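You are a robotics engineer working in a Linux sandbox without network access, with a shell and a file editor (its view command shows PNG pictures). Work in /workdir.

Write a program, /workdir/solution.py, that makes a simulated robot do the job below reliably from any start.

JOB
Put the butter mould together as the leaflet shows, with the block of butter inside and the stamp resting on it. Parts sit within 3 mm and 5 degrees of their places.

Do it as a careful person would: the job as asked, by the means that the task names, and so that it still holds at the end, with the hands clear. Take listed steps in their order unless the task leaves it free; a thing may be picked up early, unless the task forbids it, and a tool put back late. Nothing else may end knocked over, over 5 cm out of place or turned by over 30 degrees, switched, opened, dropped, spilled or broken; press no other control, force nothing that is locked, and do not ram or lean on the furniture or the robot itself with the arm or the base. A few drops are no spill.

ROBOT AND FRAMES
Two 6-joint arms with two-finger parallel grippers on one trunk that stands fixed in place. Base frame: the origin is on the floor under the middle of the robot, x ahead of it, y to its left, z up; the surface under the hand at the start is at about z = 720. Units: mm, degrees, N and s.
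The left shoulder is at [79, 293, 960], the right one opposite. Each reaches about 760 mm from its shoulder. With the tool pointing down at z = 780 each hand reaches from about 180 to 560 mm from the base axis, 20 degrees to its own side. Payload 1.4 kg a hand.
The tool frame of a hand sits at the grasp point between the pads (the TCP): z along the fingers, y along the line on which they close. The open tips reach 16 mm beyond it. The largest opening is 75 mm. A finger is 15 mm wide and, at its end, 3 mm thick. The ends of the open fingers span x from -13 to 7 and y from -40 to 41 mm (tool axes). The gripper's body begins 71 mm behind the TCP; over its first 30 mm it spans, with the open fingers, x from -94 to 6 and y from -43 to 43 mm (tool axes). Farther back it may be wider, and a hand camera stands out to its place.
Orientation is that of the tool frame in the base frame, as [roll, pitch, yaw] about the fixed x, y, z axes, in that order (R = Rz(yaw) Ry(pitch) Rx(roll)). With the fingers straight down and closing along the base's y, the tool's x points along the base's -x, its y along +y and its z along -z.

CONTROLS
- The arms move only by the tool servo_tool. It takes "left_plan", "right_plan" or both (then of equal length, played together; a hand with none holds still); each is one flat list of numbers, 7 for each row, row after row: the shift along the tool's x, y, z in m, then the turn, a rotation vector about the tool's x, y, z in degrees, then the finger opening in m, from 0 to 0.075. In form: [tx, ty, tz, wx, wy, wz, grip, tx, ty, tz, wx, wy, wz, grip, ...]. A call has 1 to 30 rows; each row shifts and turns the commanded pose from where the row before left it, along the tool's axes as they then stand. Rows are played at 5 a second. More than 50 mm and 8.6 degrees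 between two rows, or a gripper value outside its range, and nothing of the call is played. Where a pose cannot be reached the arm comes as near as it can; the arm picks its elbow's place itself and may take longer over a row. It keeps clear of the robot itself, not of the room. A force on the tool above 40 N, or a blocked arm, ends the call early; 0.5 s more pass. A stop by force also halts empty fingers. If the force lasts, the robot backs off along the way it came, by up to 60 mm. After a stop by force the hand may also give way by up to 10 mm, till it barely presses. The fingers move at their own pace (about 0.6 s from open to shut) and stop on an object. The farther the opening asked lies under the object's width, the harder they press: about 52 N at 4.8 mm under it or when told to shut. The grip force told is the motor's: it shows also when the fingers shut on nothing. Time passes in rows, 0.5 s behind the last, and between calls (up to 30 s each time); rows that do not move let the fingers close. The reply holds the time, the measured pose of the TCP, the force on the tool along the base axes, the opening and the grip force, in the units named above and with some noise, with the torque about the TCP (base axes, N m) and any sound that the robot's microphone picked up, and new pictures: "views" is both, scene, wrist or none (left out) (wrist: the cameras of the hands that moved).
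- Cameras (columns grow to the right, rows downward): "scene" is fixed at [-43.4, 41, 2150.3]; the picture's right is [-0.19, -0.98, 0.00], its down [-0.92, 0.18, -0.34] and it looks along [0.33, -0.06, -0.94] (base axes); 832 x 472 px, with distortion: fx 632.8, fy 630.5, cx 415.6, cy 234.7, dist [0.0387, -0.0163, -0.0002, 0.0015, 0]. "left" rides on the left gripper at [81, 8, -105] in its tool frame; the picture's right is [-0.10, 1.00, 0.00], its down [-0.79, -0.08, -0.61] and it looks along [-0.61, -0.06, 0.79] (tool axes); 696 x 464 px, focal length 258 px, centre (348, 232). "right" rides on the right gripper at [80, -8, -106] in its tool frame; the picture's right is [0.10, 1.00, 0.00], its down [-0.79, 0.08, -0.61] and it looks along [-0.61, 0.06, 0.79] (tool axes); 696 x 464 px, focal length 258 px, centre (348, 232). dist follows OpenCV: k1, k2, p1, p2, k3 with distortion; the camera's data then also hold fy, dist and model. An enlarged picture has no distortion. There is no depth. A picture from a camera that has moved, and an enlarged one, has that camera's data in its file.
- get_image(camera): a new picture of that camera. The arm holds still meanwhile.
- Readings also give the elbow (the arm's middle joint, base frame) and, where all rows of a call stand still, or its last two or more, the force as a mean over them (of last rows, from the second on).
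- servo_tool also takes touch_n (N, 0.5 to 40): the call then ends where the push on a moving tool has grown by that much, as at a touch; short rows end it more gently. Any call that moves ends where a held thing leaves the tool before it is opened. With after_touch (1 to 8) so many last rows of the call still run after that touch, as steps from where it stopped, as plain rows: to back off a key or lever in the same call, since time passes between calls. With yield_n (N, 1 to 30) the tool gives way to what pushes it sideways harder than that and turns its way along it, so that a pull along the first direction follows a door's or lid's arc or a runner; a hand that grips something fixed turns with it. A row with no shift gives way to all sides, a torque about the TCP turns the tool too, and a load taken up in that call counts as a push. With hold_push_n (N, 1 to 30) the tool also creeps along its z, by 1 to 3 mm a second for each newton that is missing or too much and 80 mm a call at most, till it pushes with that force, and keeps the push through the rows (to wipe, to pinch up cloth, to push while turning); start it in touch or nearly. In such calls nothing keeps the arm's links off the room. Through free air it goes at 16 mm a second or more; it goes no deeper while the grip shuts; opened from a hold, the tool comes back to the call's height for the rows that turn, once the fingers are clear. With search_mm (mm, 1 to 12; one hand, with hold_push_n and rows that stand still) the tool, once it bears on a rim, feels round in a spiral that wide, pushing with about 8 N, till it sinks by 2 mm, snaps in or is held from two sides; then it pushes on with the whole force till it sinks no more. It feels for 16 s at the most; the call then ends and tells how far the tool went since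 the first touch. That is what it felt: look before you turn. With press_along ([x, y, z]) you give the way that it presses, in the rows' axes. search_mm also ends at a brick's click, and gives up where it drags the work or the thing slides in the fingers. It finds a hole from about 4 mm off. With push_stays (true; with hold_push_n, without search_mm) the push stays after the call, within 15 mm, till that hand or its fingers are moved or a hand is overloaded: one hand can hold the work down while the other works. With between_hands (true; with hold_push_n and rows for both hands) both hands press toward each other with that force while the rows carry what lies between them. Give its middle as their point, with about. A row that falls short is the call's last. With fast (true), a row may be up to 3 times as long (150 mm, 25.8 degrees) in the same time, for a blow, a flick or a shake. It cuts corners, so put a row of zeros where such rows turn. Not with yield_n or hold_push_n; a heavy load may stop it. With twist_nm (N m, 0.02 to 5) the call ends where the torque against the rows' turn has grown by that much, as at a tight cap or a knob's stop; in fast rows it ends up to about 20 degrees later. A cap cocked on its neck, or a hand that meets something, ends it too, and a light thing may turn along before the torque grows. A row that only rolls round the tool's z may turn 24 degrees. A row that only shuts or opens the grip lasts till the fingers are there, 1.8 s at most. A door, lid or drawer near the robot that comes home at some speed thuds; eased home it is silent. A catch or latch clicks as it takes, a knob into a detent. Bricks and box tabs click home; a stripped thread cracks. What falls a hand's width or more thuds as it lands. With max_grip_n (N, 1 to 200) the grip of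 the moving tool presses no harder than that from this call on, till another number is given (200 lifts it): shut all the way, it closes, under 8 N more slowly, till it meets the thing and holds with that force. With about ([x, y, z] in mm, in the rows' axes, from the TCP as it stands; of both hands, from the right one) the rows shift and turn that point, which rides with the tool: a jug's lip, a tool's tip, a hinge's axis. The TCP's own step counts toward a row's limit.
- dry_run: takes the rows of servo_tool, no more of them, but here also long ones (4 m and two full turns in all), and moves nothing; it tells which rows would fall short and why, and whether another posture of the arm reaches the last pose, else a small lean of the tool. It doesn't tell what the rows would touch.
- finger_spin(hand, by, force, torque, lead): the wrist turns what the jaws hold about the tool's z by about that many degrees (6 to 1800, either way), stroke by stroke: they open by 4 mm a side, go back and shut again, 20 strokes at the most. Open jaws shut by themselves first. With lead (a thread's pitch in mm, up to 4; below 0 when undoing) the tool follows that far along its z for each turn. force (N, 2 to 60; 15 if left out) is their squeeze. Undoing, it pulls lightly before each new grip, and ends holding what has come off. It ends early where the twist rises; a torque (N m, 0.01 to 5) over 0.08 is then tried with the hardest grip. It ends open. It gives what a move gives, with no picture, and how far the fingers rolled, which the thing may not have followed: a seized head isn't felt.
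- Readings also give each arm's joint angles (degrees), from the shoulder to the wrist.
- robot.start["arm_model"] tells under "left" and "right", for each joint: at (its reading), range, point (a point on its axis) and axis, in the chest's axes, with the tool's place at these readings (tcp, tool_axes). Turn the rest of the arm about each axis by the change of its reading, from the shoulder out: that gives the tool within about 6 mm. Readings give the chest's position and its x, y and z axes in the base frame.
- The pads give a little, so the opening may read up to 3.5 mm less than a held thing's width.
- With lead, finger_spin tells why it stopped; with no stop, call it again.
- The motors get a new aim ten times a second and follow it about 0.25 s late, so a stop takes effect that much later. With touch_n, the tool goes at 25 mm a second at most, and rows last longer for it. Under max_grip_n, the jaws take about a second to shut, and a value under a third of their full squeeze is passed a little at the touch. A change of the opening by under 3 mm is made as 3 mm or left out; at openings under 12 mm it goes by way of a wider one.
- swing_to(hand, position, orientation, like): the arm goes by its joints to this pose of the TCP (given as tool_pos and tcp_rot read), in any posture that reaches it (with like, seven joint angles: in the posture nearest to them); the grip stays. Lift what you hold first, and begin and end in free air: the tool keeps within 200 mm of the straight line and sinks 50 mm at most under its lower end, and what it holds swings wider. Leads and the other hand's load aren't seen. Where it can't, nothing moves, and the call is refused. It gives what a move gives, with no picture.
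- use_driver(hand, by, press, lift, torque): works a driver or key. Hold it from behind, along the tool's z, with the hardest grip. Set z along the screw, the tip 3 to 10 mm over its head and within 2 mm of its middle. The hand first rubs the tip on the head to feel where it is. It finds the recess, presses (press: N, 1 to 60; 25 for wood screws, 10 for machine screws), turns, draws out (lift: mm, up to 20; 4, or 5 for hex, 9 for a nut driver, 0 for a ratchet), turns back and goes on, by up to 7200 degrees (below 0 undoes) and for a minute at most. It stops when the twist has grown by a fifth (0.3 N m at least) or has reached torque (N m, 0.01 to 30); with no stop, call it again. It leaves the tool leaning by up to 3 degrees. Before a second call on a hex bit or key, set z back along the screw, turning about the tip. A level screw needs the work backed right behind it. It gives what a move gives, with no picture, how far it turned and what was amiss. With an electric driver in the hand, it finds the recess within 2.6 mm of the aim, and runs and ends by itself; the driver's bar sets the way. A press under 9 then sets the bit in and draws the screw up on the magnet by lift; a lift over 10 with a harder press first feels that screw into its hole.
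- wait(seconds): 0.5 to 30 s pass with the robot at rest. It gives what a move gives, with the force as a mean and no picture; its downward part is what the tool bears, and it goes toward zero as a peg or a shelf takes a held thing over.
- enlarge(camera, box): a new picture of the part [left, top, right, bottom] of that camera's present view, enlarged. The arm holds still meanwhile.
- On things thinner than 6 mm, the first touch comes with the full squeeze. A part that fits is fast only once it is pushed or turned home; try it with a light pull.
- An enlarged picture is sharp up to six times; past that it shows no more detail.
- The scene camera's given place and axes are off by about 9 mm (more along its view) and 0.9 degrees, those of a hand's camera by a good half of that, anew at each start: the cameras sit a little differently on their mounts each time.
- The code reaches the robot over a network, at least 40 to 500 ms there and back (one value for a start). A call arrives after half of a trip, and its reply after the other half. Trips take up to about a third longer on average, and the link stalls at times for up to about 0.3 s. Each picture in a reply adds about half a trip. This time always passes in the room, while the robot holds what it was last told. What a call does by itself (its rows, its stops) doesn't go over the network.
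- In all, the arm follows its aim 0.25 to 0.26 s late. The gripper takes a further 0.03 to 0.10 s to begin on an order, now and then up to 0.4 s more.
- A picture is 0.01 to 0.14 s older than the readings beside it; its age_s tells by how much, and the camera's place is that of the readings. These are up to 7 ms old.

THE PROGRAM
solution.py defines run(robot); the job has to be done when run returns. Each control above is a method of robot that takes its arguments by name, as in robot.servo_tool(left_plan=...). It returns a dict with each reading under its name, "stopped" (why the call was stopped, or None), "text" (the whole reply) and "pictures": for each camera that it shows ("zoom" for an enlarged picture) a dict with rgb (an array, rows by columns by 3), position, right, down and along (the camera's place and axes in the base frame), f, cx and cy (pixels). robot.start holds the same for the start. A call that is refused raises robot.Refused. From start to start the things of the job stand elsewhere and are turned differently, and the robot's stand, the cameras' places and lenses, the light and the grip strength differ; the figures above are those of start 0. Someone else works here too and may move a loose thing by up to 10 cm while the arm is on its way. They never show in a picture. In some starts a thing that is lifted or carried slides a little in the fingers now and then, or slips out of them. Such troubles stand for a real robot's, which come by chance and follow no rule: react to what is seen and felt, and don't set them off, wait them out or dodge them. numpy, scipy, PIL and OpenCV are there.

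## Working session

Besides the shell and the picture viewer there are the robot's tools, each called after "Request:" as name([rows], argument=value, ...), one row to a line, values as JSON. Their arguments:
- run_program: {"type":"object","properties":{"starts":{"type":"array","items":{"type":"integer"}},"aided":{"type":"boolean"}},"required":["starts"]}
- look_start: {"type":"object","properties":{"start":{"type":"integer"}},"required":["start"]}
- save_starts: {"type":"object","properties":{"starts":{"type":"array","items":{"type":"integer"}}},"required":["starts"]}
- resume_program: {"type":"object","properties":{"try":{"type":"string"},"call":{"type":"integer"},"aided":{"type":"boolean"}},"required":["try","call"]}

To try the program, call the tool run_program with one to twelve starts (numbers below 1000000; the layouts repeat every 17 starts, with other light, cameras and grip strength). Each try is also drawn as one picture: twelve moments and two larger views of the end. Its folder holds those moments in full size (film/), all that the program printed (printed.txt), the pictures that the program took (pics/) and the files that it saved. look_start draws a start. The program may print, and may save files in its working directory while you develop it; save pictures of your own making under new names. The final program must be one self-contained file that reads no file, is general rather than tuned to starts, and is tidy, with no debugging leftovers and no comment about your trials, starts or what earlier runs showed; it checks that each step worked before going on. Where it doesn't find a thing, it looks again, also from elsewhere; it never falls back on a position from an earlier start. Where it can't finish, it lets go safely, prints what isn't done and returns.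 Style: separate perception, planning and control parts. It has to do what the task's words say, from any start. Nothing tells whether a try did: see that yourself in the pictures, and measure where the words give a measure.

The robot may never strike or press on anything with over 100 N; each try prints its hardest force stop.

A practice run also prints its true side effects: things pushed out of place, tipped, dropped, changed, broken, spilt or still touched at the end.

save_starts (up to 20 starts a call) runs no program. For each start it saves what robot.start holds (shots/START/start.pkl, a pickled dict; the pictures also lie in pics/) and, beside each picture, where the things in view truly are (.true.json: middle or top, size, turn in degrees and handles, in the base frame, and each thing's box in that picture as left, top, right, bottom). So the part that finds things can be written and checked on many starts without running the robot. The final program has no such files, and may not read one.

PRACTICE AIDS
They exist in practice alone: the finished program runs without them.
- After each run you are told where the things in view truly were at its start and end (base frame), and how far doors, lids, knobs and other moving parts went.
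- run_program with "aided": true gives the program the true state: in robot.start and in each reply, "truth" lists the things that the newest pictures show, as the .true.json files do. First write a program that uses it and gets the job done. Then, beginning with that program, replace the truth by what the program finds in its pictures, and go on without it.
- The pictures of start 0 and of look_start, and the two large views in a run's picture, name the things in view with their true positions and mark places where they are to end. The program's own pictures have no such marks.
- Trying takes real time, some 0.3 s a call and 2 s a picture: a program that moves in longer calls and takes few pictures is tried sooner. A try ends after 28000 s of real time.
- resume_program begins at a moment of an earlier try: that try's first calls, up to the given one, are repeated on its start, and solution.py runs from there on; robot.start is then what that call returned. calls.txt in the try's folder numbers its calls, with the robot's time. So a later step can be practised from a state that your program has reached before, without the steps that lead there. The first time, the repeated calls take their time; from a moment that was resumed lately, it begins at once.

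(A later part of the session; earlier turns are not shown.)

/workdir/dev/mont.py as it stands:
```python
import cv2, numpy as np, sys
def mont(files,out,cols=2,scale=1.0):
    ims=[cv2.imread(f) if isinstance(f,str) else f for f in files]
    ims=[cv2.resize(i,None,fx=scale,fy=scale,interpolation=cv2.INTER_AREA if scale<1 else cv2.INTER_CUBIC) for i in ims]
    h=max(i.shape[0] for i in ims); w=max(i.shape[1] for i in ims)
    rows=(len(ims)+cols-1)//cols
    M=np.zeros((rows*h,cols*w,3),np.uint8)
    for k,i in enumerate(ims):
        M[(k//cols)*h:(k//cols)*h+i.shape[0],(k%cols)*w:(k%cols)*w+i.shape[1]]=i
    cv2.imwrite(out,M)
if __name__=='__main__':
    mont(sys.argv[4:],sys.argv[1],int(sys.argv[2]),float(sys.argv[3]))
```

View /workdir/dev/m1.png

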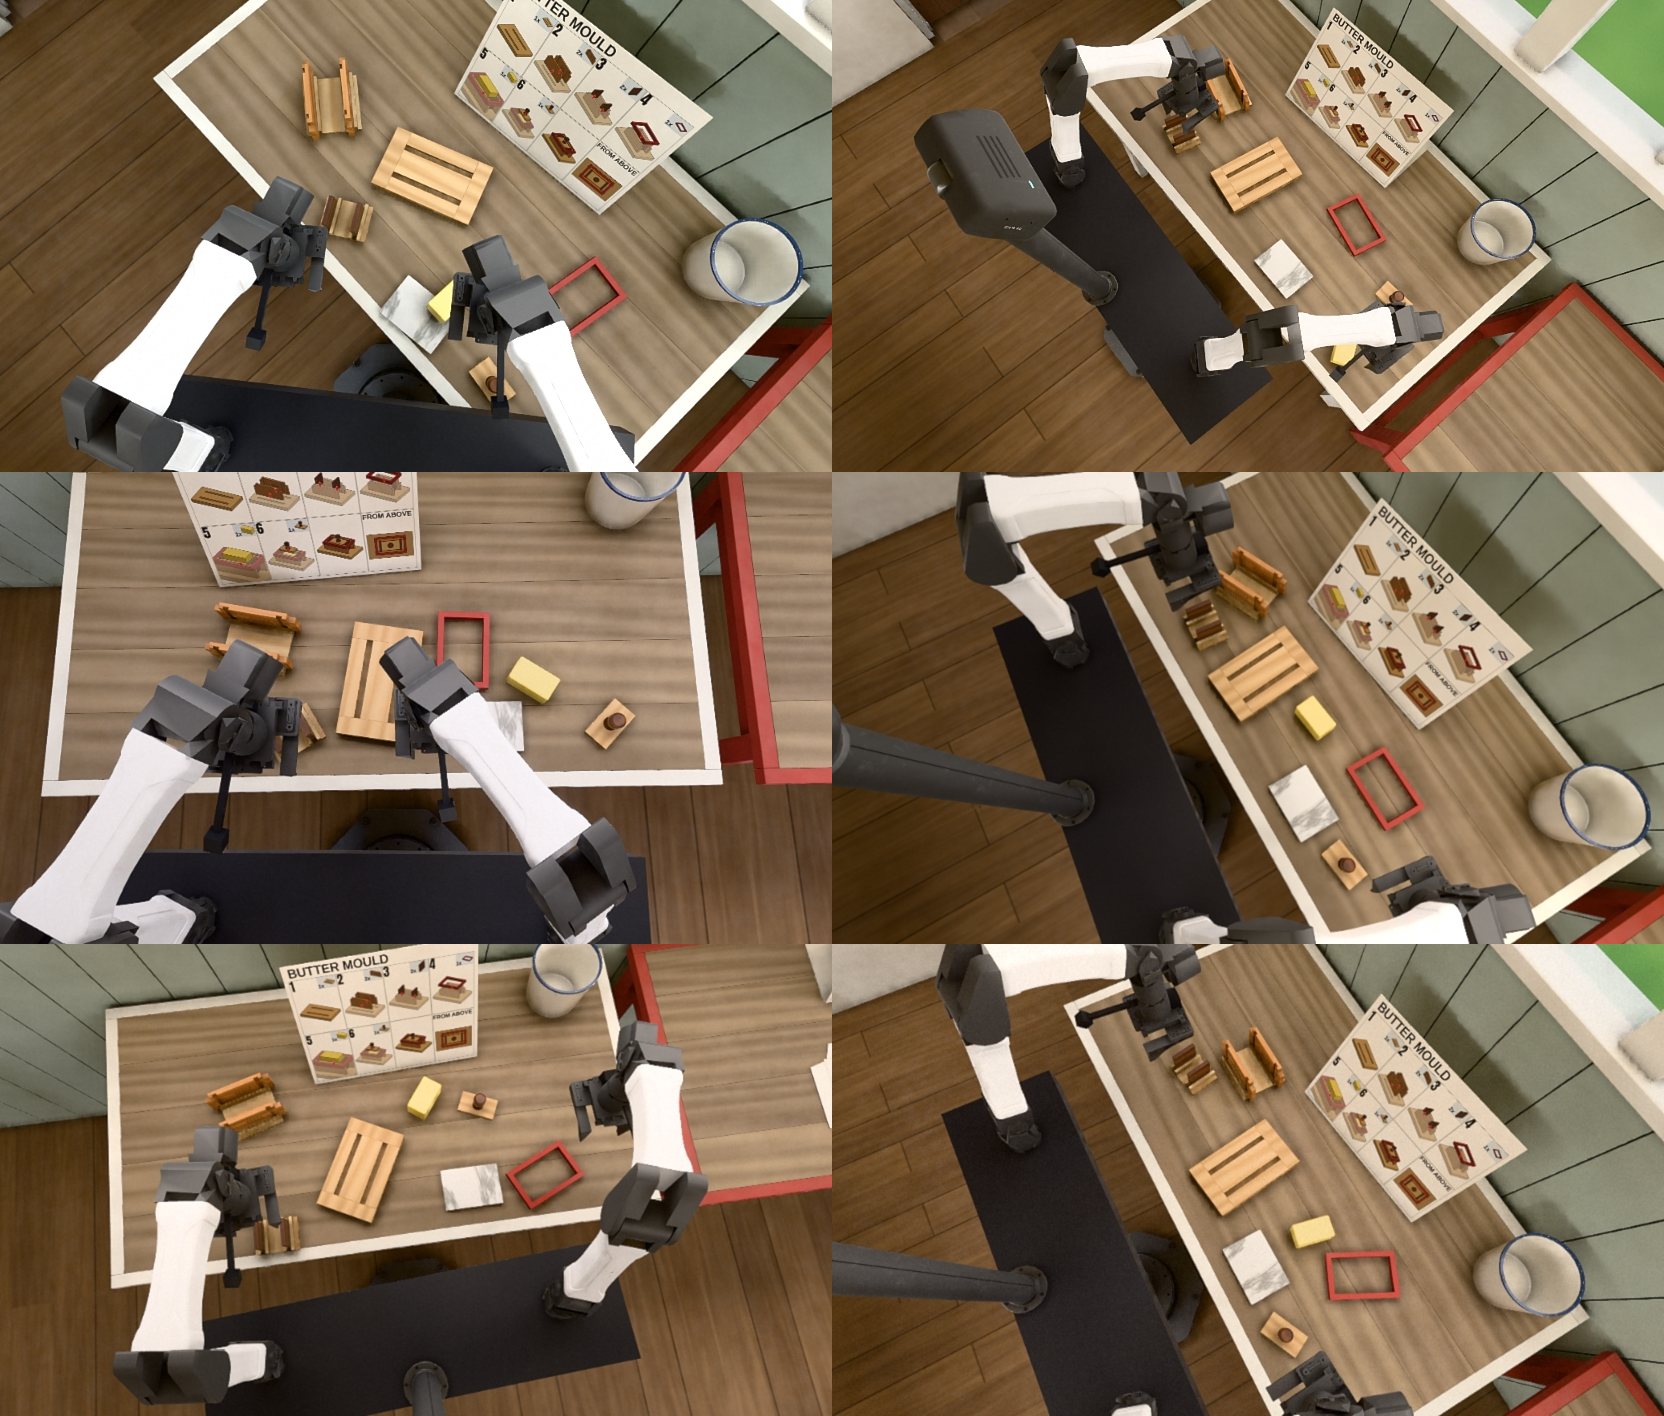

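View /workdir/dev/m2.png

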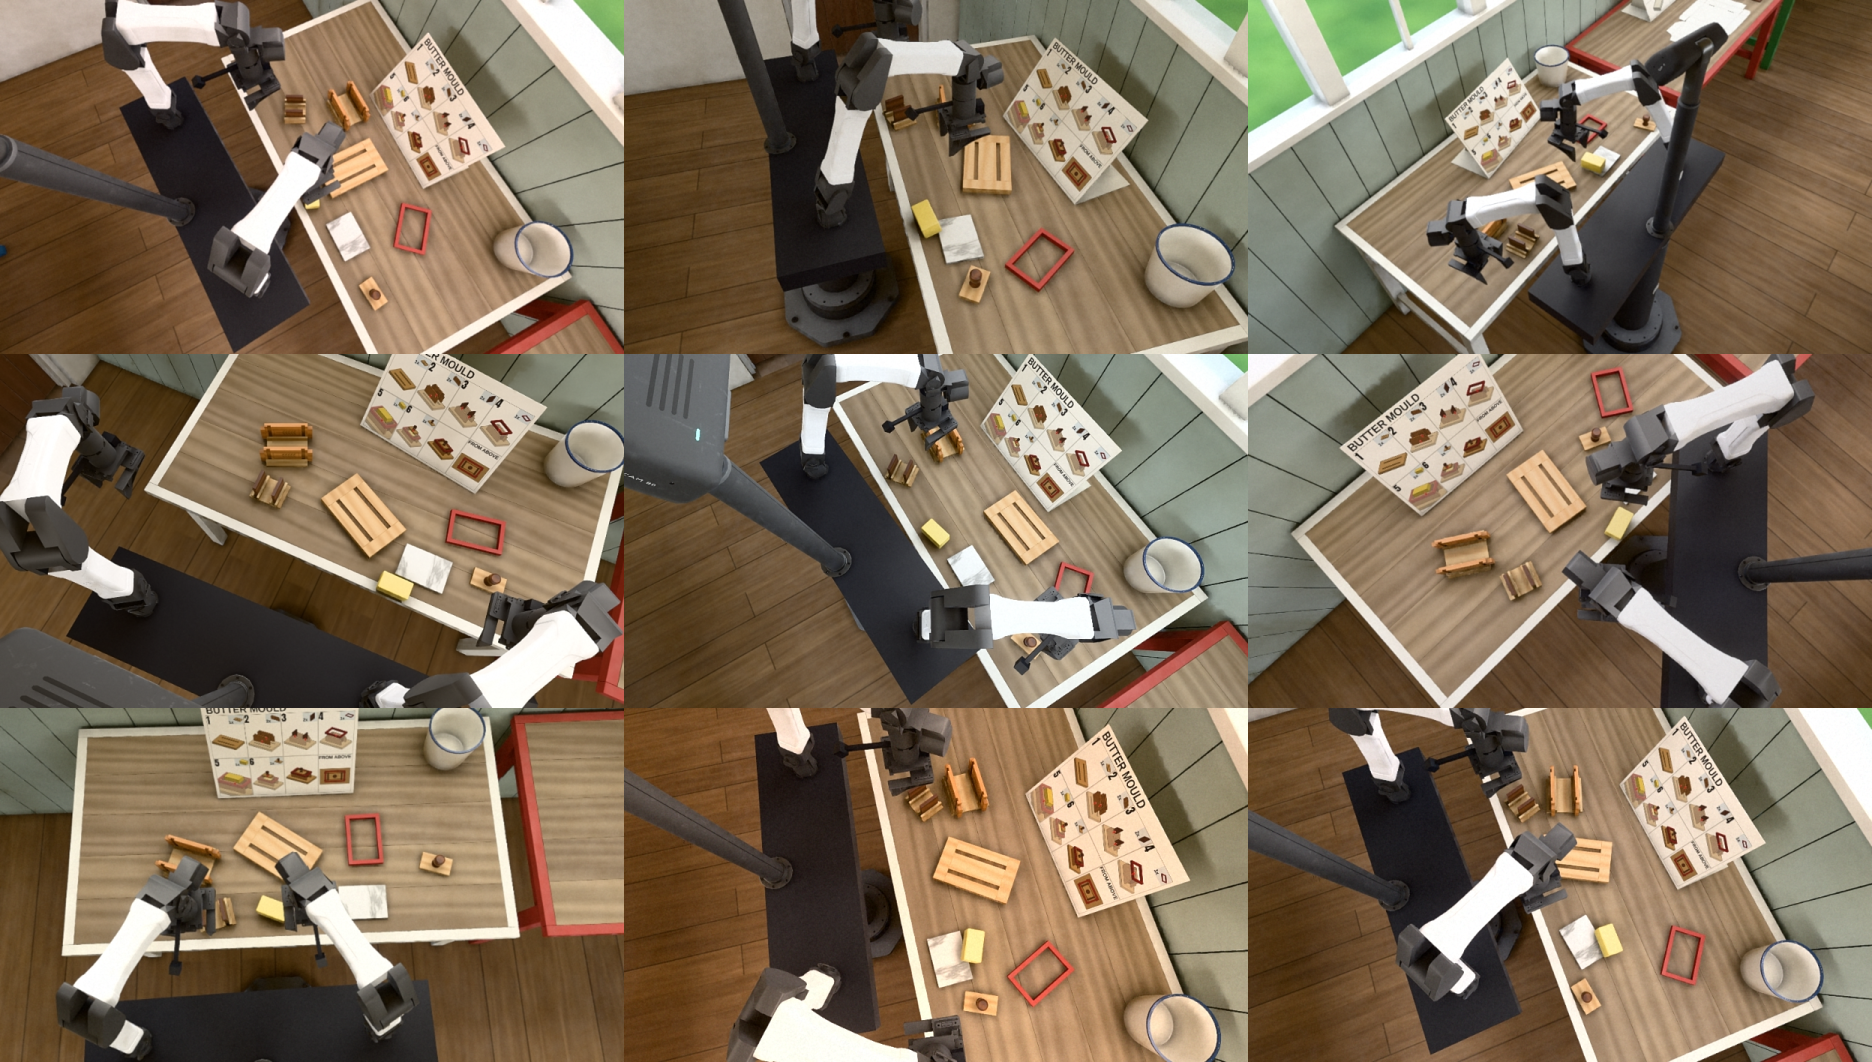

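```bash
cd /workdir && cat > solution.py <<'E'
import numpy as np, pickle
def run(robot):
    for box in ([275,0,480,140],[275,10,385,80],[370,0,480,70],[285,65,395,140],[380,55,485,125],[195,115,305,205],[305,160,415,290],[500,190,590,275],[400,115,510,190],[240,260,310,320]):
        r=robot.enlarge(camera='scene',box=box)
        p=r['pictures']['zoom']
        print(box,{k:(v if k!='rgb' else v.shape) for k,v in p.items()})
        print(r['text'])
E
```

```text
(no output)
```

Request:
run_program(starts=[6], aided=true)

```text
start 6: the program ran to its end; ended at 4 s after 10 calls; force stops 0; side effects: none; picture: runs/003_start6/film.png
truly, at the start (base frame, mm): butter mould base middle [443.0, 58.0, 731.0], turned 149.0 degrees; grooved side board middle [688.0, 313.0, 763.0], turned -77.0 degrees; dark end board middle [322.0, 254.0, 758.0], turned -93.0 degrees; grooved side board middle [610.0, 295.0, 763.0], turned -77.0 degrees; dark end board middle [325.0, 314.0, 758.0], turned -93.0 degrees; mould hoop middle [344.0, -379.0, 728.0], turned -69.0 degrees; block of cold butter middle [590.0, -128.0, 743.0], turned 140.0 degrees; butter stamp middle [550.0, -258.0, 749.0], turned 62.0 degrees; short board rack middle [323.0, 284.0, 732.0], turned -3.0 degrees; butter slab middle [349.0, -198.0, 725.0], turned -93.0 degrees; long board rack middle [649.0, 304.0, 732.0], turned -77.0 degrees
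truly, at the end (base frame, mm): butter mould base middle [443.0, 58.0, 731.0], turned 149.0 degrees; grooved side board middle [688.0, 313.0, 763.0], turned -77.0 degrees; dark end board middle [322.0, 254.0, 758.0], turned -93.0 degrees; grooved side board middle [610.0, 295.0, 763.0], turned -77.0 degrees; dark end board middle [325.0, 314.0, 758.0], turned -93.0 degrees; mould hoop middle [344.0, -379.0, 728.0], turned -69.0 degrees; block of cold butter middle [590.0, -128.0, 743.0], turned 140.0 degrees; butter stamp middle [550.0, -258.0, 749.0], turned 62.0 degrees; short board rack middle [323.0, 284.0, 732.0], turned -3.0 degrees; butter slab middle [349.0, -198.0, 725.0], turned -93.0 degrees; long board rack middle [649.0, 304.0, 732.0], turned -77.0 degrees
48,  0.    ]), 'down': array([-0.9652,  0.1701, -0.1986]), 'along': array([ 0.1956, -0.0345, -0.9801]), 'f': 3330.6, 'cx': 352.9, 'cy': 1598.3, 'age_s': 0.027, 'rgb': (474, 832, 3)}
6.84 times; it has an f, cx and cy of its own
[285, 65, 395, 140] {'position': array([ 169.7,  -30.5, 1876.3]), 'right': array([-0.1736, -0.9848,  0.    ]), 'down': array([-0.9652,  0.1701, -0.1986]), 'along': array([ 0.1956, -0.0345, -0.9801]), 'f': 3081.0, 'cx': 893.3, 'cy': 1072.9, 'age_s': 0.044, 'rgb': (474, 832, 3)}
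6.33 times; it has an f, cx and cy of its own
[380, 55, 485, 125] {'position': array([ 169.7,  -30.5, 1876.3]), 'right': array([-0.1736, -0.9848,  0.    ]), 'down': array([-0.9652,  0.1701, -0.1986]), 'along': array([ 0.1956, -0.0345, -0.9801]), 'f': 3307.6, 'cx': 301.8, 'cy': 1219.3, 'age_s': 0.027, 'rgb': (474, 832, 3)}
6.79 times; it has an f, cx and cy of its own
[195, 115, 305, 205] {'position': array([ 169.7,  -30.5, 1876.3]), 'right': array([-0.1736, -0.9848,  0.    ]), 'down': array([-0.9652,  0.1701, -0.1986]), 'along': array([ 0.1956, -0.0345, -0.9801]), 'f': 2560.2, 'cx': 1283.0, 'cy': 629.4, 'age_s': 0.034, 'rgb': (474, 832, 3)}
5.26 times; it has an f, cx and cy of its own
[305, 160, 415, 290] {'position': array([ 169.7,  -30.5, 1876.3]), 'right': array([-0.1736, -0.9848,  0.    ]), 'down': array([-0.9652,  0.1701, -0.1986]), 'along': array([ 0.1956, -0.0345, -0.9801]), 'f': 1768.6, 'cx': 617.7, 'cy': 272.1, 'age_s': 0.028, 'rgb': (474, 832, 3)}
3.63 times; it has an f, cx and cy of its own
[500, 190, 590, 275] {'position': array([ 169.7,  -30.5, 1876.3]), 'right': array([-0.1736, -0.9848,  0.    ]), 'down': array([-0.9652,  0.1701, -0.1986]), 'along': array([ 0.1956, -0.0345, -0.9801]), 'f': 2707.0, 'cx': -300.1, 'cy': 248.9, 'age_s': 0.022, 'rgb': (474, 832, 3)}
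5.56 times; it has an f, cx and cy of its own
[400, 115, 510, 190] {'position': array([ 169.7,  -30.5, 1876.3]), 'right': array([-0.1736, -0.9848,  0.    ]), 'down': array([-0.9652,  0.1701, -0.1986]), 'along': array([ 0.1956, -0.0345, -0.9801]), 'f': 3071.1, 'cx': 168.2, 'cy': 756.1, 'age_s': 0.029, 'rgb': (474, 832, 3)}
6.31 times; it has an f, cx and cy of its own
[240, 260, 310, 320] {'position': array([ 169.7,  -30.5, 1876.3]), 'right': array([-0.1736, -0.9848,  0.    ]), 'down': array([-0.9652,  0.1701, -0.1986]), 'along': array([ 0.1956, -0.0345, -0.9801]), 'f': 3836.8, 'cx': 1521.3, 'cy': -199.6, 'age_s': 0.035, 'rgb': (474, 832, 3)}
7.88 times; it has an f, cx and cy of its own
```

```bash
cd /workdir && ls -R runs/003_start6 | head -50; cat runs/003_start6/calls.txt; python3 dev/mont.py dev/m1.png 2 1 runs/003_start6/pics/00{2,3,4,5}_zoom.png; python3 dev/mont.py dev/m2.png 2 1 runs/003_start6/pics/0{06,07,08,09,10}_zoom.png
```

```text
runs/003_start6:
calls.txt
film
film.png
pics
printed.txt
solution.py

runs/003_start6/film:
00_0s.png
01_0s.png
02_0s.png
03_0s.png
04_0s.png
05_0s.png
06_4s.png
07_4s.png
08_4s.png
09_4s.png
10_4s.png
11_4s.png

runs/003_start6/pics:
000_left.json
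000_left.png
000_right.json
000_right.png
000_scene.json
000_scene.png
001_zoom.json
001_zoom.png
002_zoom.json
002_zoom.png
003_zoom.json
003_zoom.png
004_zoom.json
004_zoom.png
005_zoom.json
005_zoom.png
006_zoom.json
006_zoom.png
007_zoom.json
007_zoom.png
008_zoom.json
008_zoom.png
009_zoom.json
009_zoom.png
010_zoom.json
010_zoom.png
1 0.2 s enlarge
2 0.5 s enlarge
3 0.9 s enlarge
4 1.2 s enlarge
5 1.6 s enlarge
6 1.9 s enlarge
7 2.3 s enlarge
8 2.6 s enlarge
9 3.0 s enlarge
10 3.3 s enlarge
```

View /workdir/runs/003_start6/film.png

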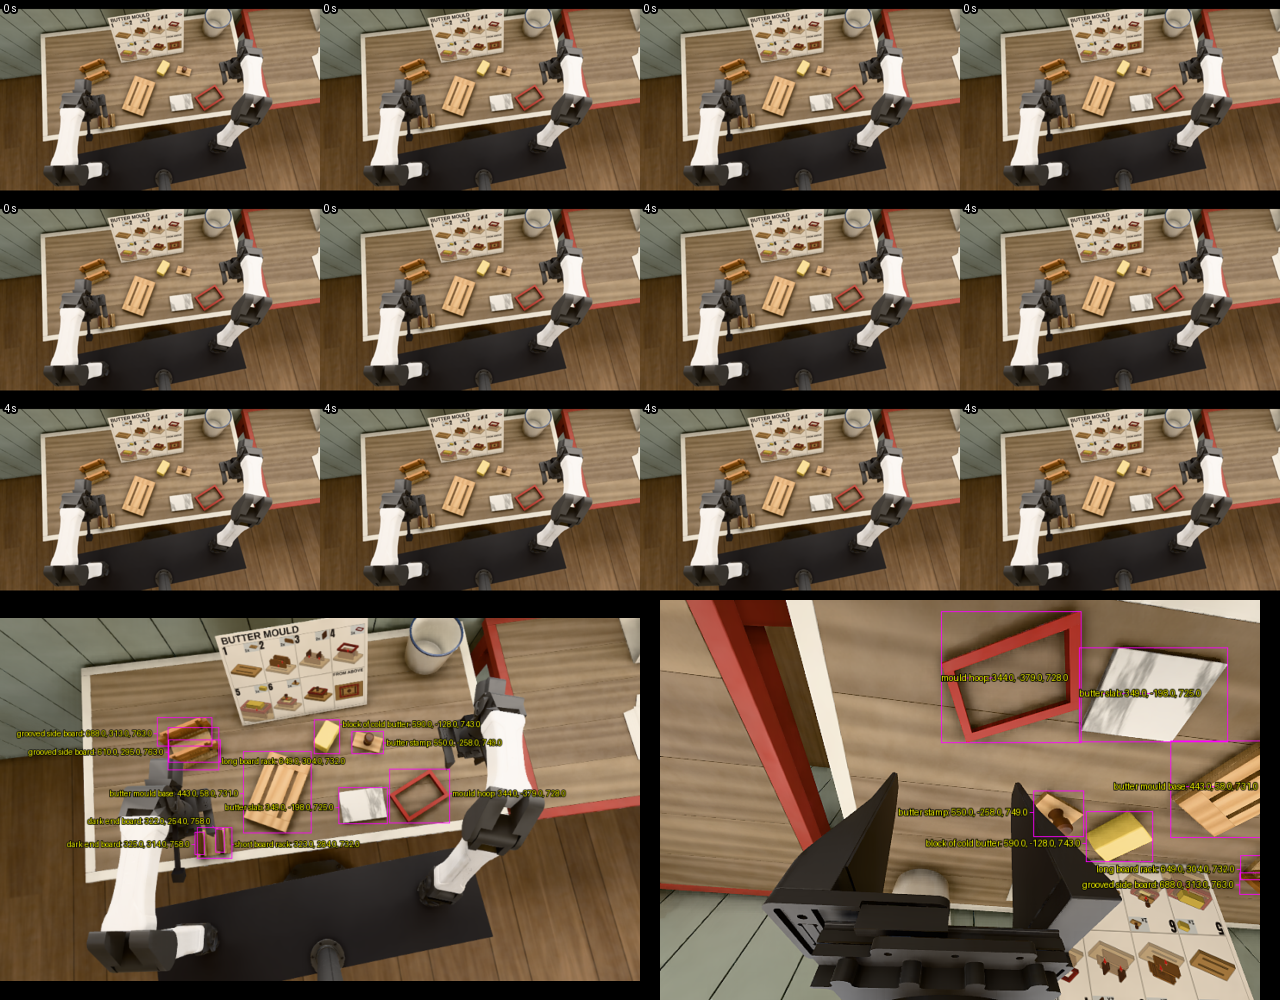

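View /workdir/dev/m1.png

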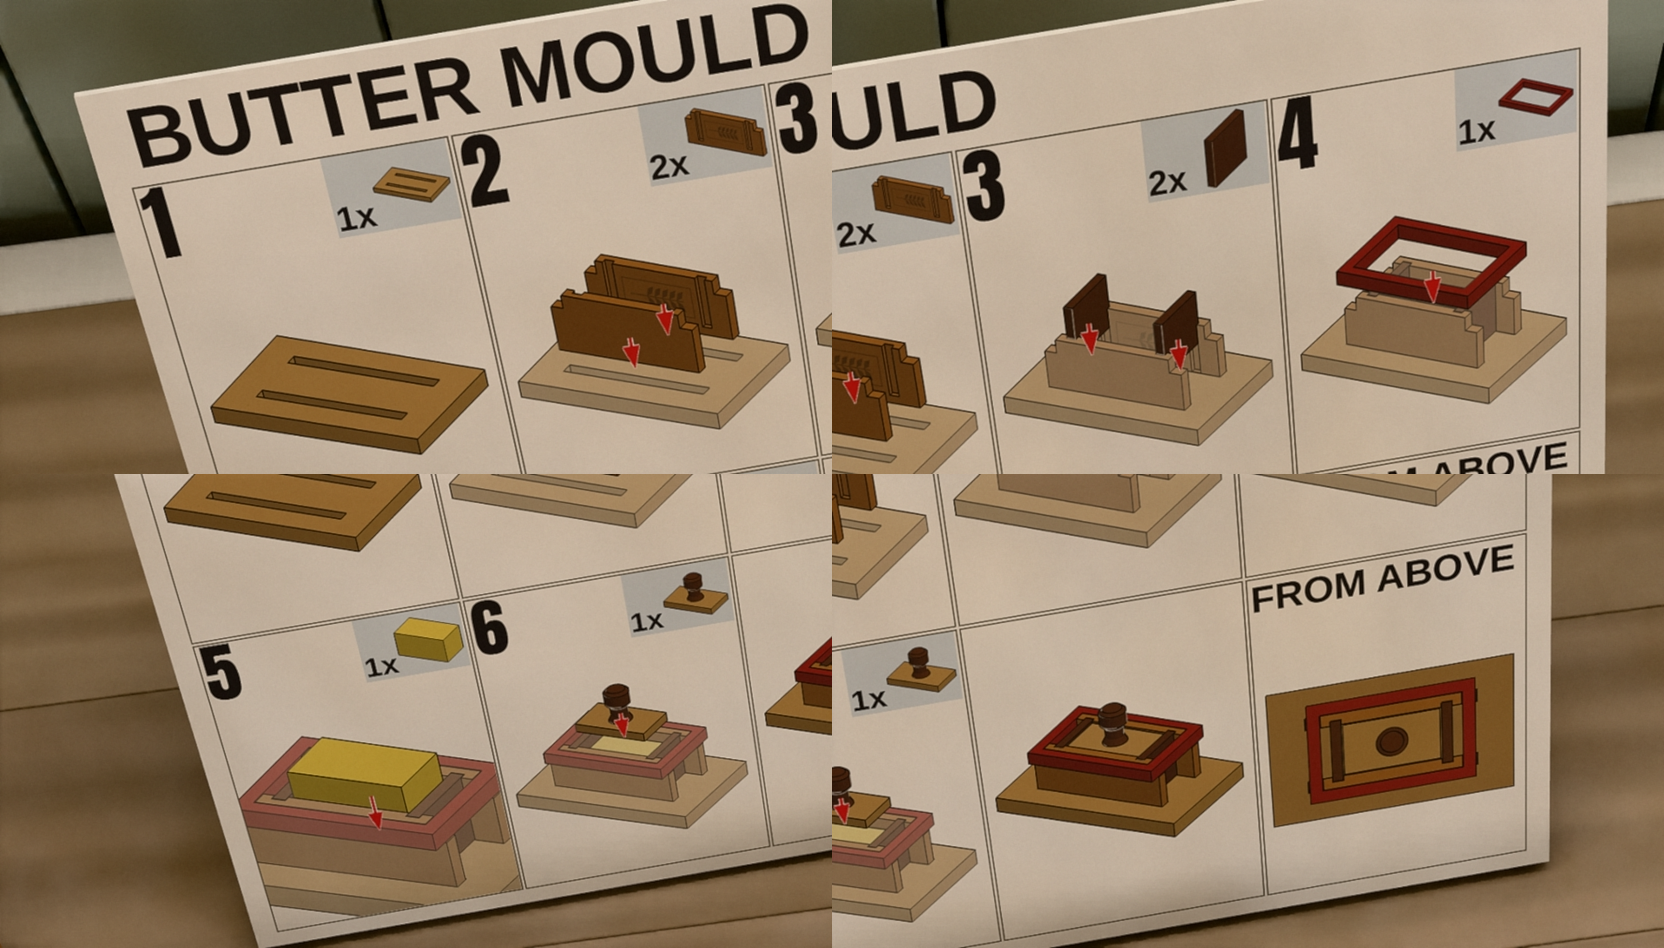

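View /workdir/dev/m2.png

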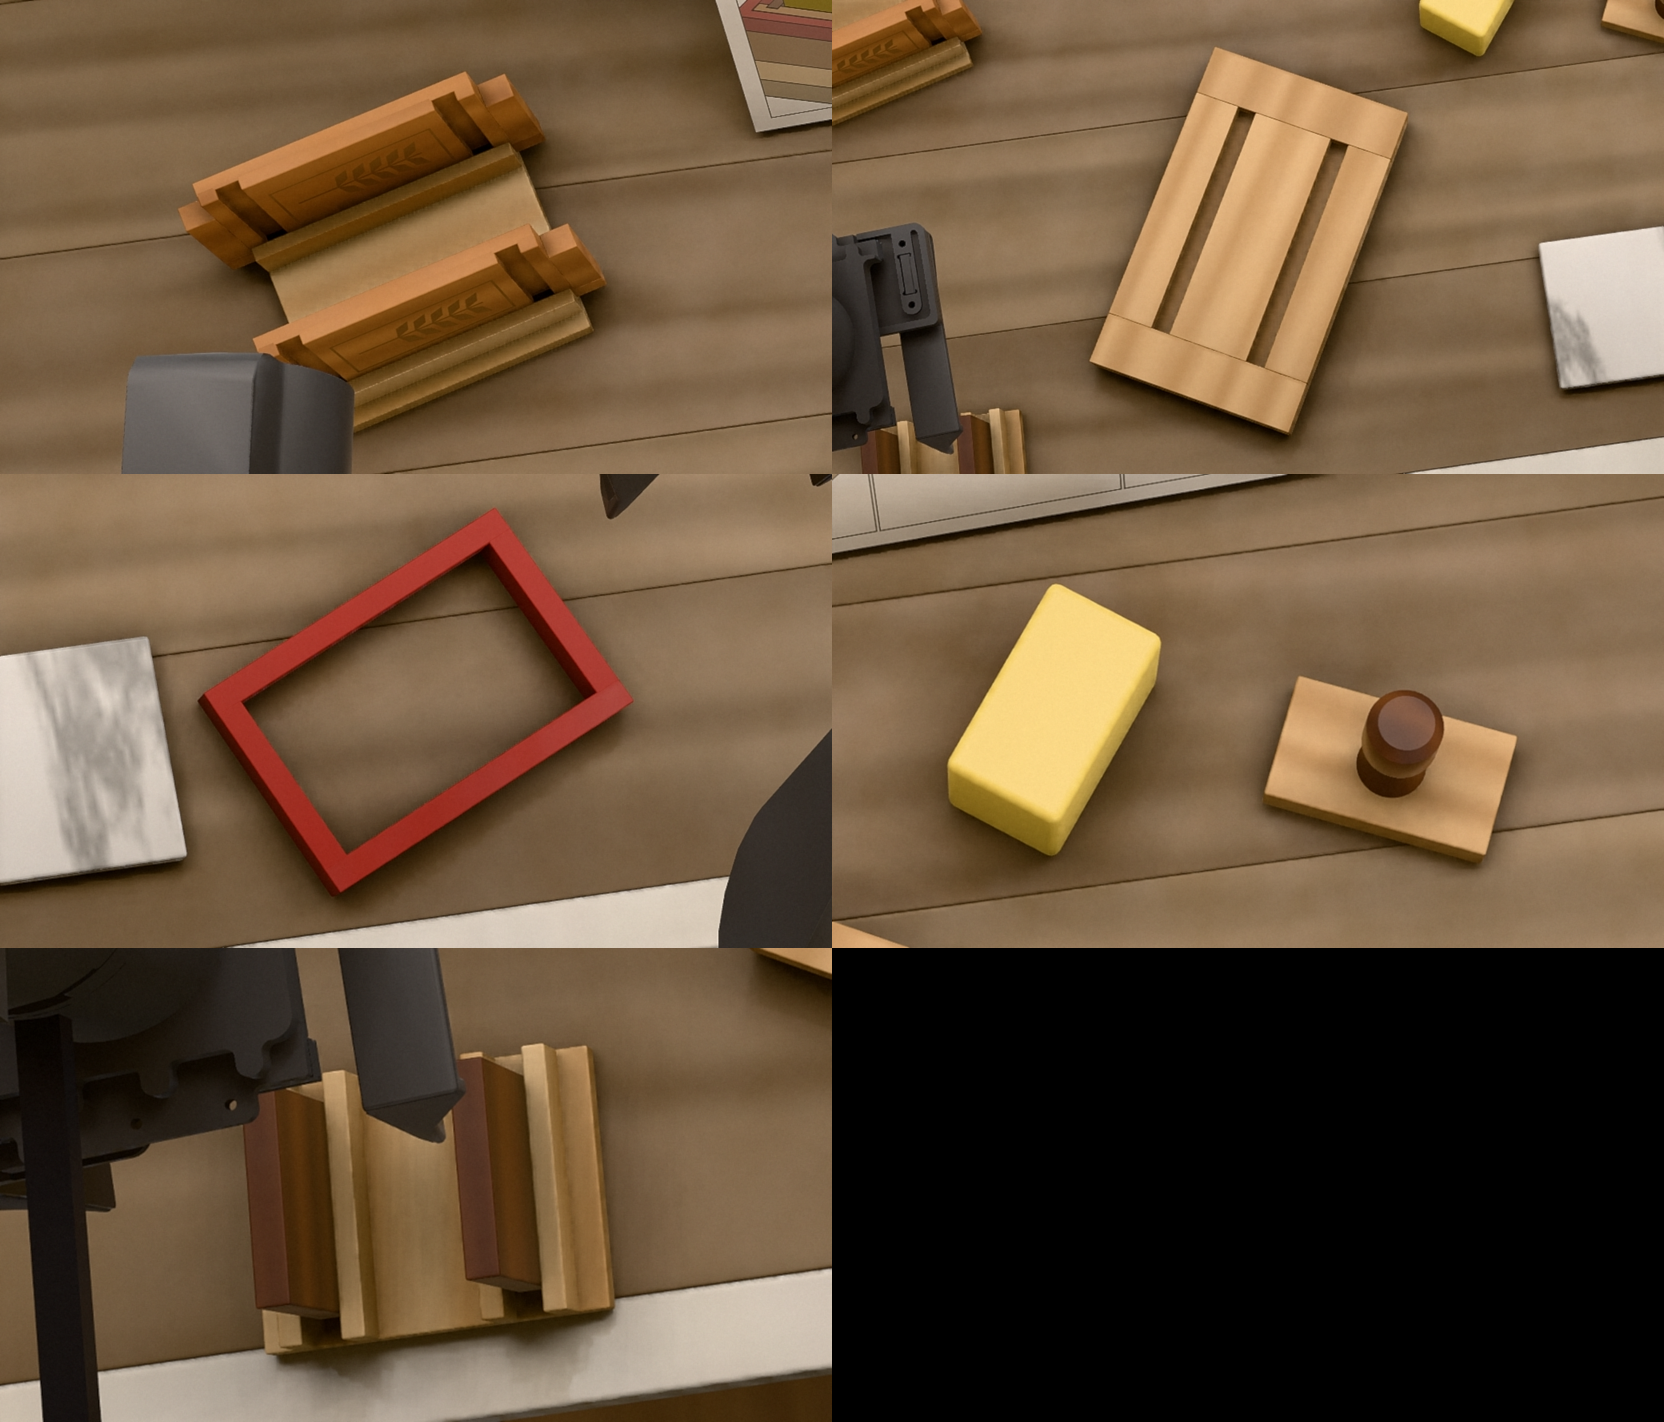

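```bash
cd /workdir && mkdir -p src
python3 - <<'E'
import pickle,numpy as np
np.set_printoptions(precision=2,suppress=True)
for s in [0,1,5,9]:
  d=pickle.load(open(f'/workdir/shots/{s}/start.pkl','rb'))
  for h in ['left','right']:
    m=d['arm_model'][h]; P=np.array(m['point']);A=np.array(m['axis']);q=np.array(m['at']);T=np.array(m['tool_axes']);tcp=np.array(m['tcp'])
    rad=np.cross(A[1],[0,0,1])
    u=P[3]-P[1]; f=P[4]-P[3]
    W=P[5]+A[5]*np.dot(P[6]-P[5],A[5])
    ang=lambda v: np.degrees(np.arctan2(v@rad,v[2]))
    print(s,h,q,'az',np.degrees(np.arctan2(rad[1],rad[0])).round(2),'off',((P[1]-P[0])@rad).round(2),'L',np.linalg.norm(u).round(2),np.linalg.norm(f).round(2),np.linalg.norm(W-P[4]).round(2),'ang',ang(u).round(2),ang(f).round(2),ang(W-P[4]).round(2),'tcp',T.T@(tcp-W), T@(tcp-W))
E
```

```text
0 left [19.3  18.2   0.   92.41 69.33 89.79 18.6 ] az -19.3 off 20.02 L 264.01 252.28 74.04 ang 18.2 96.85 -180.0 tcp [ 44.03   0.01 166.25] [ 43.95   0.01 166.27]
0 right [41.68 11.36  0.   87.79 80.57 89.22 40.66] az 41.68 off 19.97 L 263.98 252.19 73.99 ang 11.37 85.38 179.71 tcp [ 45.74   0.06 165.78] [ 44.01   0.04 166.25]
1 left [13.08  9.68  0.   87.23 83.   89.21 12.72] az -13.09 off 20.03 L 263.95 252.22 74.06 ang 9.67 83.12 179.88 tcp [ 44.5   -0.01 166.18] [ 44.01  -0.01 166.31]
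1 right [-23.25  24.68   0.    83.17  71.54  90.53 -22.28] az -23.25 off 20.02 L 263.98 252.27 73.93 ang 24.66 94.09 179.41 tcp [ 41.8    0.09 166.85] [ 43.9    0.07 166.31]
5 left [ 6.74  1.14  0.   98.94 79.94 90.05  6.48] az -6.74 off 20.04 L 263.95 252.26 74.08 ang 1.14 86.3 -179.92 tcp [ 44.06   0.01 166.2 ] [ 43.96   0.01 166.23]
5 right [-16.39  28.13   0.    79.63  72.45  90.73 -15.57] az -16.39 off 20.0 L 263.98 252.24 73.95 ang 28.13 94.0 -179.82 tcp [ 46.33  -0.01 165.63] [ 43.98   0.   166.27]
9 left [41.86 12.76  0.   83.84 83.47 90.59 41.1 ] az -41.86 off 20.04 L 264.01 252.23 74.05 ang 12.75 82.85 -179.94 tcp [ 42.05  -0.03 166.8 ] [ 44.    -0.04 166.3 ]
9 right [14.58 23.17  0.   85.77 71.23 89.17 14.14] az 14.58 off 19.96 L 264.02 252.21 73.99 ang 23.18 95.19 -179.86 tcp [ 46.18  -0.03 165.73] [ 44.04  -0.05 166.32]
```

```bash
cd /workdir && cat > dev/kin.py <<'E'
import numpy as np, math
def rx(a): a=math.radians(a); c,s=math.cos(a),math.sin(a); return np.array([[1,0,0],[0,c,-s],[0,s,c]])
def ry(a): a=math.radians(a); c,s=math.cos(a),math.sin(a); return np.array([[c,0,s],[0,1,0],[-s,0,c]])
def rz(a): a=math.radians(a); c,s=math.cos(a),math.sin(a); return np.array([[c,-s,0],[s,c,0],[0,0,1]])
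def T(R=np.eye(3),p=(0,0,0)):
    M=np.eye(4); M[:3,:3]=R; M[:3,3]=p; return M
L1,L2,L3,OFF,BEND=264.0,252.25,74.0,20.0,13.76
TOOL=np.array([44.0,0,166.27])
LO=np.array([-148,-88,2,-88,2,-118.]); HI=np.array([173,118,175,88,178,118.])
def fk(h,q):
    s=1 if h=='right' else -1
    A=rz(s*q[0]); a2=math.radians(q[1]); a3=math.radians(q[1]+q[2]-BEND); a5=q[1]+q[2]+q[3]
    r=OFF+L1*math.sin(a2)+L2*math.sin(a3)+L3*math.sin(math.radians(a5)); z=L1*math.cos(a2)+L2*math.cos(a3)+L3*math.cos(math.radians(a5))
    R=A@ry(a5)@rx(s*(q[4]-90))@rz(s*q[5])
    return T(R,np.array([60,-s*300,960])+A@[r,0,z]+R@TOOL)
def ik(h,M):
    s=1 if h=='right' else -1
    R=M[:3,:3]; W=M[:3,3]-R@TOOL-np.array([60,-s*300,960])
    az=math.degrees(math.atan2(W[1],W[0])); B=rz(-az)@R
    a5=math.degrees(math.atan2(B[0,2],B[2,2]))%360
    lat=-math.degrees(math.asin(np.clip(B[1,2],-1,1)))
    C=rx(-lat)@ry(-a5)@B; roll=math.degrees(math.atan2(C[1,0],C[0,0]))
    r=math.hypot(W[0],W[1])-OFF-L3*math.sin(math.radians(a5)); z=W[2]-L3*math.cos(math.radians(a5))
    d=math.hypot(r,z); c=(d*d-L1*L1-L2*L2)/(2*L1*L2)
    if abs(c)>1: return None
    e=math.acos(c); a2=math.degrees(math.atan2(r,z)-math.atan2(L2*math.sin(e),L1+L2*math.cos(e)))
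    q4=math.degrees(e)+BEND
    return np.array([s*az,a2,q4,a5-a2-q4,90+s*lat,s*roll])
def ok(q,m=3,elbow=30): return q is not None and np.all(q>LO+m) and np.all(q<HI-m) and q[2]>elbow
DOWN=np.diag([-1.,1,-1])
E
cat > dev/truth.py <<'E'
import json
def things(s):
    T={}
    for c in ['scene','left','right']:
        for t in json.load(open(f'/workdir/shots/{s}/pics/000_{c}.true.json'))['things']:
            T[(t['name'],tuple(t['centre']))]=t
    return [T[k] for k in sorted(T)]
E
cd dev && python3 - <<'E'
from kin import *; from truth import things
import pickle
from scipy.spatial.transform import Rotation as Ro
np.set_printoptions(precision=2,suppress=True)
for s in [0,1,5]:
  d=pickle.load(open(f'/workdir/shots/{s}/start.pkl','rb'))
  for h in ['left','right']:
    q=np.delete(d['arm_model'][h]['at'],2); M=fk(h,q); print(M[:3,3]-d[h+'_tool_pos'],Ro.from_matrix(M[:3,:3]).as_euler('xyz',degrees=True),d[h+'_tcp_rot'],ik(h,M)-q)
for s in range(17):
  out=[]
  for t in things(s):
    if 'board' in t['name'] and 'rack' not in t['name']:
      side='side' in t['name']
      yaw=t['yaw']+(0 if side else 90)
      best=None
      for roll in range(0,45,2):
        for pitch in sorted(range(-60,61,5),key=abs):
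          for flip in (0,180):
            for sg in (1,-1):
             for off in ((0,-30,30) if side else (0,)):
              good=True
              for lift in (0,30):
                M=T(rz(yaw),t['centre'])@T(np.eye(3),(off,0,t['size'][2]/2-10+lift))@T(rz(flip)@DOWN@ry(pitch)@rx(sg*roll))
                good&=ok(ik('left',M))
              if good and best is None: best=(roll,pitch,off)
        if best: break
      out.append(('S' if side else 'E',best))
  print(s,out)
for s in range(17): print(s,[ (t['tilt']) for t in things(s) if 'cold' in t['name']],end=' ')
E
```

```text
[-0.09 -0.16  0.05] [-179.78   -0.01  179.3 ] [-179.8, 0.0, 179.3] [ 0. -0. -0.  0.  0.  0.]
[ 0.04 -0.14 -0.12] [ 179.23   -0.3  -178.98] [179.2, -0.3, -178.9] [ 0. -0.  0. -0.  0. -0.]
[ 0.12 -0.09  0.14] [-179.21   -0.09  179.64] [-179.2, -0.1, 179.6] [ 0. -0.  0.  0.  0.  0.]
[ 0.18  0.19 -0.04] [-179.28    0.36  179.03] [-179.3, 0.4, 179.0] [ 0. -0.  0. -0.  0. -0.]
[ 0.   -0.05  0.08] [179.95  -0.01 179.74] [179.9, 0.0, 179.7] [ 0. -0.  0. -0.  0.  0.]
[-0.13 -0.12  0.07] [-179.35   -0.4   179.18] [-179.4, -0.4, 179.2] [ 0. -0.  0. -0.  0. -0.]
0 [('E', (0, 0, 0)), ('E', (0, 0, 0)), ('S', (0, 0, 0)), ('S', (2, 45, 0))]
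1 [('E', (0, 0, 0)), ('E', (0, 0, 0)), ('S', (0, 0, 0)), ('S', (0, 40, -30))]
2 [('E', (0, -5, 0)), ('E', (0, 0, 0)), ('S', (0, -50, 30)), ('S', (2, -60, 30))]
3 [('E', (0, 0, 0)), ('E', (0, 0, 0)), ('S', (0, 0, 0)), ('S', (0, -55, -30))]
4 [('E', (0, 0, 0)), ('E', (0, 0, 0)), ('S', (0, 0, 0)), ('S', (6, 0, 0))]
5 [('E', (0, 0, 0)), ('E', (0, 0, 0)), ('S', (0, 0, 0)), ('S', (0, 0, 0))]
6 [('E', (0, 0, 0)), ('E', (0, 0, 0)), ('S', (0, -60, 30)), ('S', (16, -60, 30))]
7 [('E', (0, 0, 0)), ('E', (0, 0, 0)), ('S', (0, 0, 0)), ('S', (16, -25, 30))]
8 [('E', (0, 0, 0)), ('E', (0, 0, 0)), ('S', (4, 45, 30)), ('S', (20, -60, 0))]
9 [('E', (0, 0, 0)), ('E', (0, 0, 0)), ('S', (0, 0, 0)), ('S', (0, 0, -30))]
10 [('E', (0, 0, 0)), ('E', (0, 0, 0)), ('S', (0, 0, 0)), ('S', (0, 0, 0))]
11 [('E', (0, 0, 0)), ('E', (0, 0, 0)), ('S', (0, 25, -30)), ('S', (4, -60, 0))]
12 [('E', (0, 0, 0)), ('E', (0, 0, 0)), ('S', (0, 0, 0)), ('S', (0, 0, 0))]
13 [('E', (0, -20, 0)), ('E', (0, -30, 0)), ('S', (8, -60, 30)), ('S', None)]
14 [('E', (0, 0, 0)), ('E', (0, 0, 0)), ('S', (0, 0, 0)), ('S', (4, 5, 0))]
15 [('E', (0, 0, 0)), ('E', (0, 0, 0)), ('S', (0, 0, 0)), ('S', (0, 0, 0))]
16 [('E', (0, 0, 0)), ('E', (0, 0, 0)), ('S', (0, 0, 0)), ('S', (6, 0, 0))]
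0 [0] 1 [0] 2 [10] 3 [0] 4 [0] 5 [0] 6 [0] 7 [0] 8 [0] 9 [14] 10 [0] 11 [0] 12 [0] 13 [0] 14 [0] 15 [10] 16 [14] 
```

```bash
cd /workdir && cat > dev/basic.py <<'E'
from scipy.spatial.transform import Rotation as Ro
import pickle
def pose_of(r,h): return T(Ro.from_euler('xyz',r[h+'_tcp_rot'],degrees=True).as_matrix(),r[h+'_tool_pos'])
def rows_between(A,B,grip,step=40,turn=7,n=None):
    d=np.linalg.norm(B[:3,3]-A[:3,3]); w=Ro.from_matrix(A[:3,:3].T@B[:3,:3]).as_rotvec(degrees=True)
    n=n or max(1,int(np.ceil(max(d/step,np.linalg.norm(w)/turn))))
    out=[];P=A
    for i in range(1,n+1):
        Q=T(A[:3,:3]@Ro.from_rotvec(w*i/n,degrees=True).as_matrix(),A[:3,3]+(B[:3,3]-A[:3,3])*i/n)
        D=np.linalg.inv(P)@Q
        out.append(list(D[:3,3]/1000)+list(Ro.from_matrix(D[:3,:3]).as_rotvec(degrees=True))+[grip/1000]); P=Q
    return out
class A:
    def __init__(s,robot,h): s.robot=robot; s.h=h; s.cmd=pose_of(robot.start,h); s.grip=75; s.r=robot.start; s.log=[]
    def play(s,rows,**k):
        for i in range(0,len(rows),30):
            s.r=s.robot.servo_tool(**{s.h+'_plan':[float(v) for r in rows[i:i+30] for v in r]},**k)
        s.log.append((s.cmd.copy(),{a:b for a,b in s.r.items() if a!='pictures'}))
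        return s.r
    def go(s,B,n=None,still=0,**k):
        rows=rows_between(s.cmd,B,s.grip,n=n)+[[0]*6+[s.grip/1000]]*still; s.cmd=B.copy(); return s.play(rows,**k)
    def pose(s): return pose_of(s.r,s.h)
    def err(s):
        P=s.pose(); return np.r_[P[:3,3]-s.cmd[:3,3],Ro.from_matrix(P[:3,:3]@s.cmd[:3,:3].T).as_rotvec(degrees=True)]
np.set_printoptions(precision=2,suppress=True,linewidth=200)
E
cat dev/kin.py dev/basic.py - > solution.py <<'E'
def run(robot):
    a=A(robot,'left')
    print(robot.dry_run(left_plan=[0,0,0.01,0,0,0,0.075])['text'])
    print(robot.dry_run(left_plan=[-0.5,0,0.0,0,0,0,0.075])['text'])
    def show(t):
        qc=ik('left',a.cmd); qm=ik('left',a.pose())
        print(t,'t',a.r['time_s'],'err',a.err(),'dq',qm-qc,'F',a.r['left_contact_force'],a.r['stopped'])
    a.go(a.cmd,n=1); show('zero'); print(a.r['text'])
    P=T(rz(-30)@DOWN,(430,60,880))
    a.go(P); show('there')
    a.go(P,n=1); show('zero')
    a.go(P,n=3); show('zero')
    for ax in range(3):
        for d in [1,2,3,4,6,8,12,16,12,8,4,0,-4,-8,-12,-8,-4,0]:
            Q=P.copy(); Q[ax,3]+=d; a.go(Q); show(f'ax{ax} {d}')
    for ax in range(3):
        for d in [.5,1,2,4,2,0,-2,-4,0]:
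            Q=P.copy(); Q[:3,:3]=[rx,ry,rz][ax](d)@P[:3,:3]; a.go(Q); show(f'rot{ax} {d}')
    pickle.dump(a.log,open('log.pkl','wb'))
E
```

```text
(no output)
```

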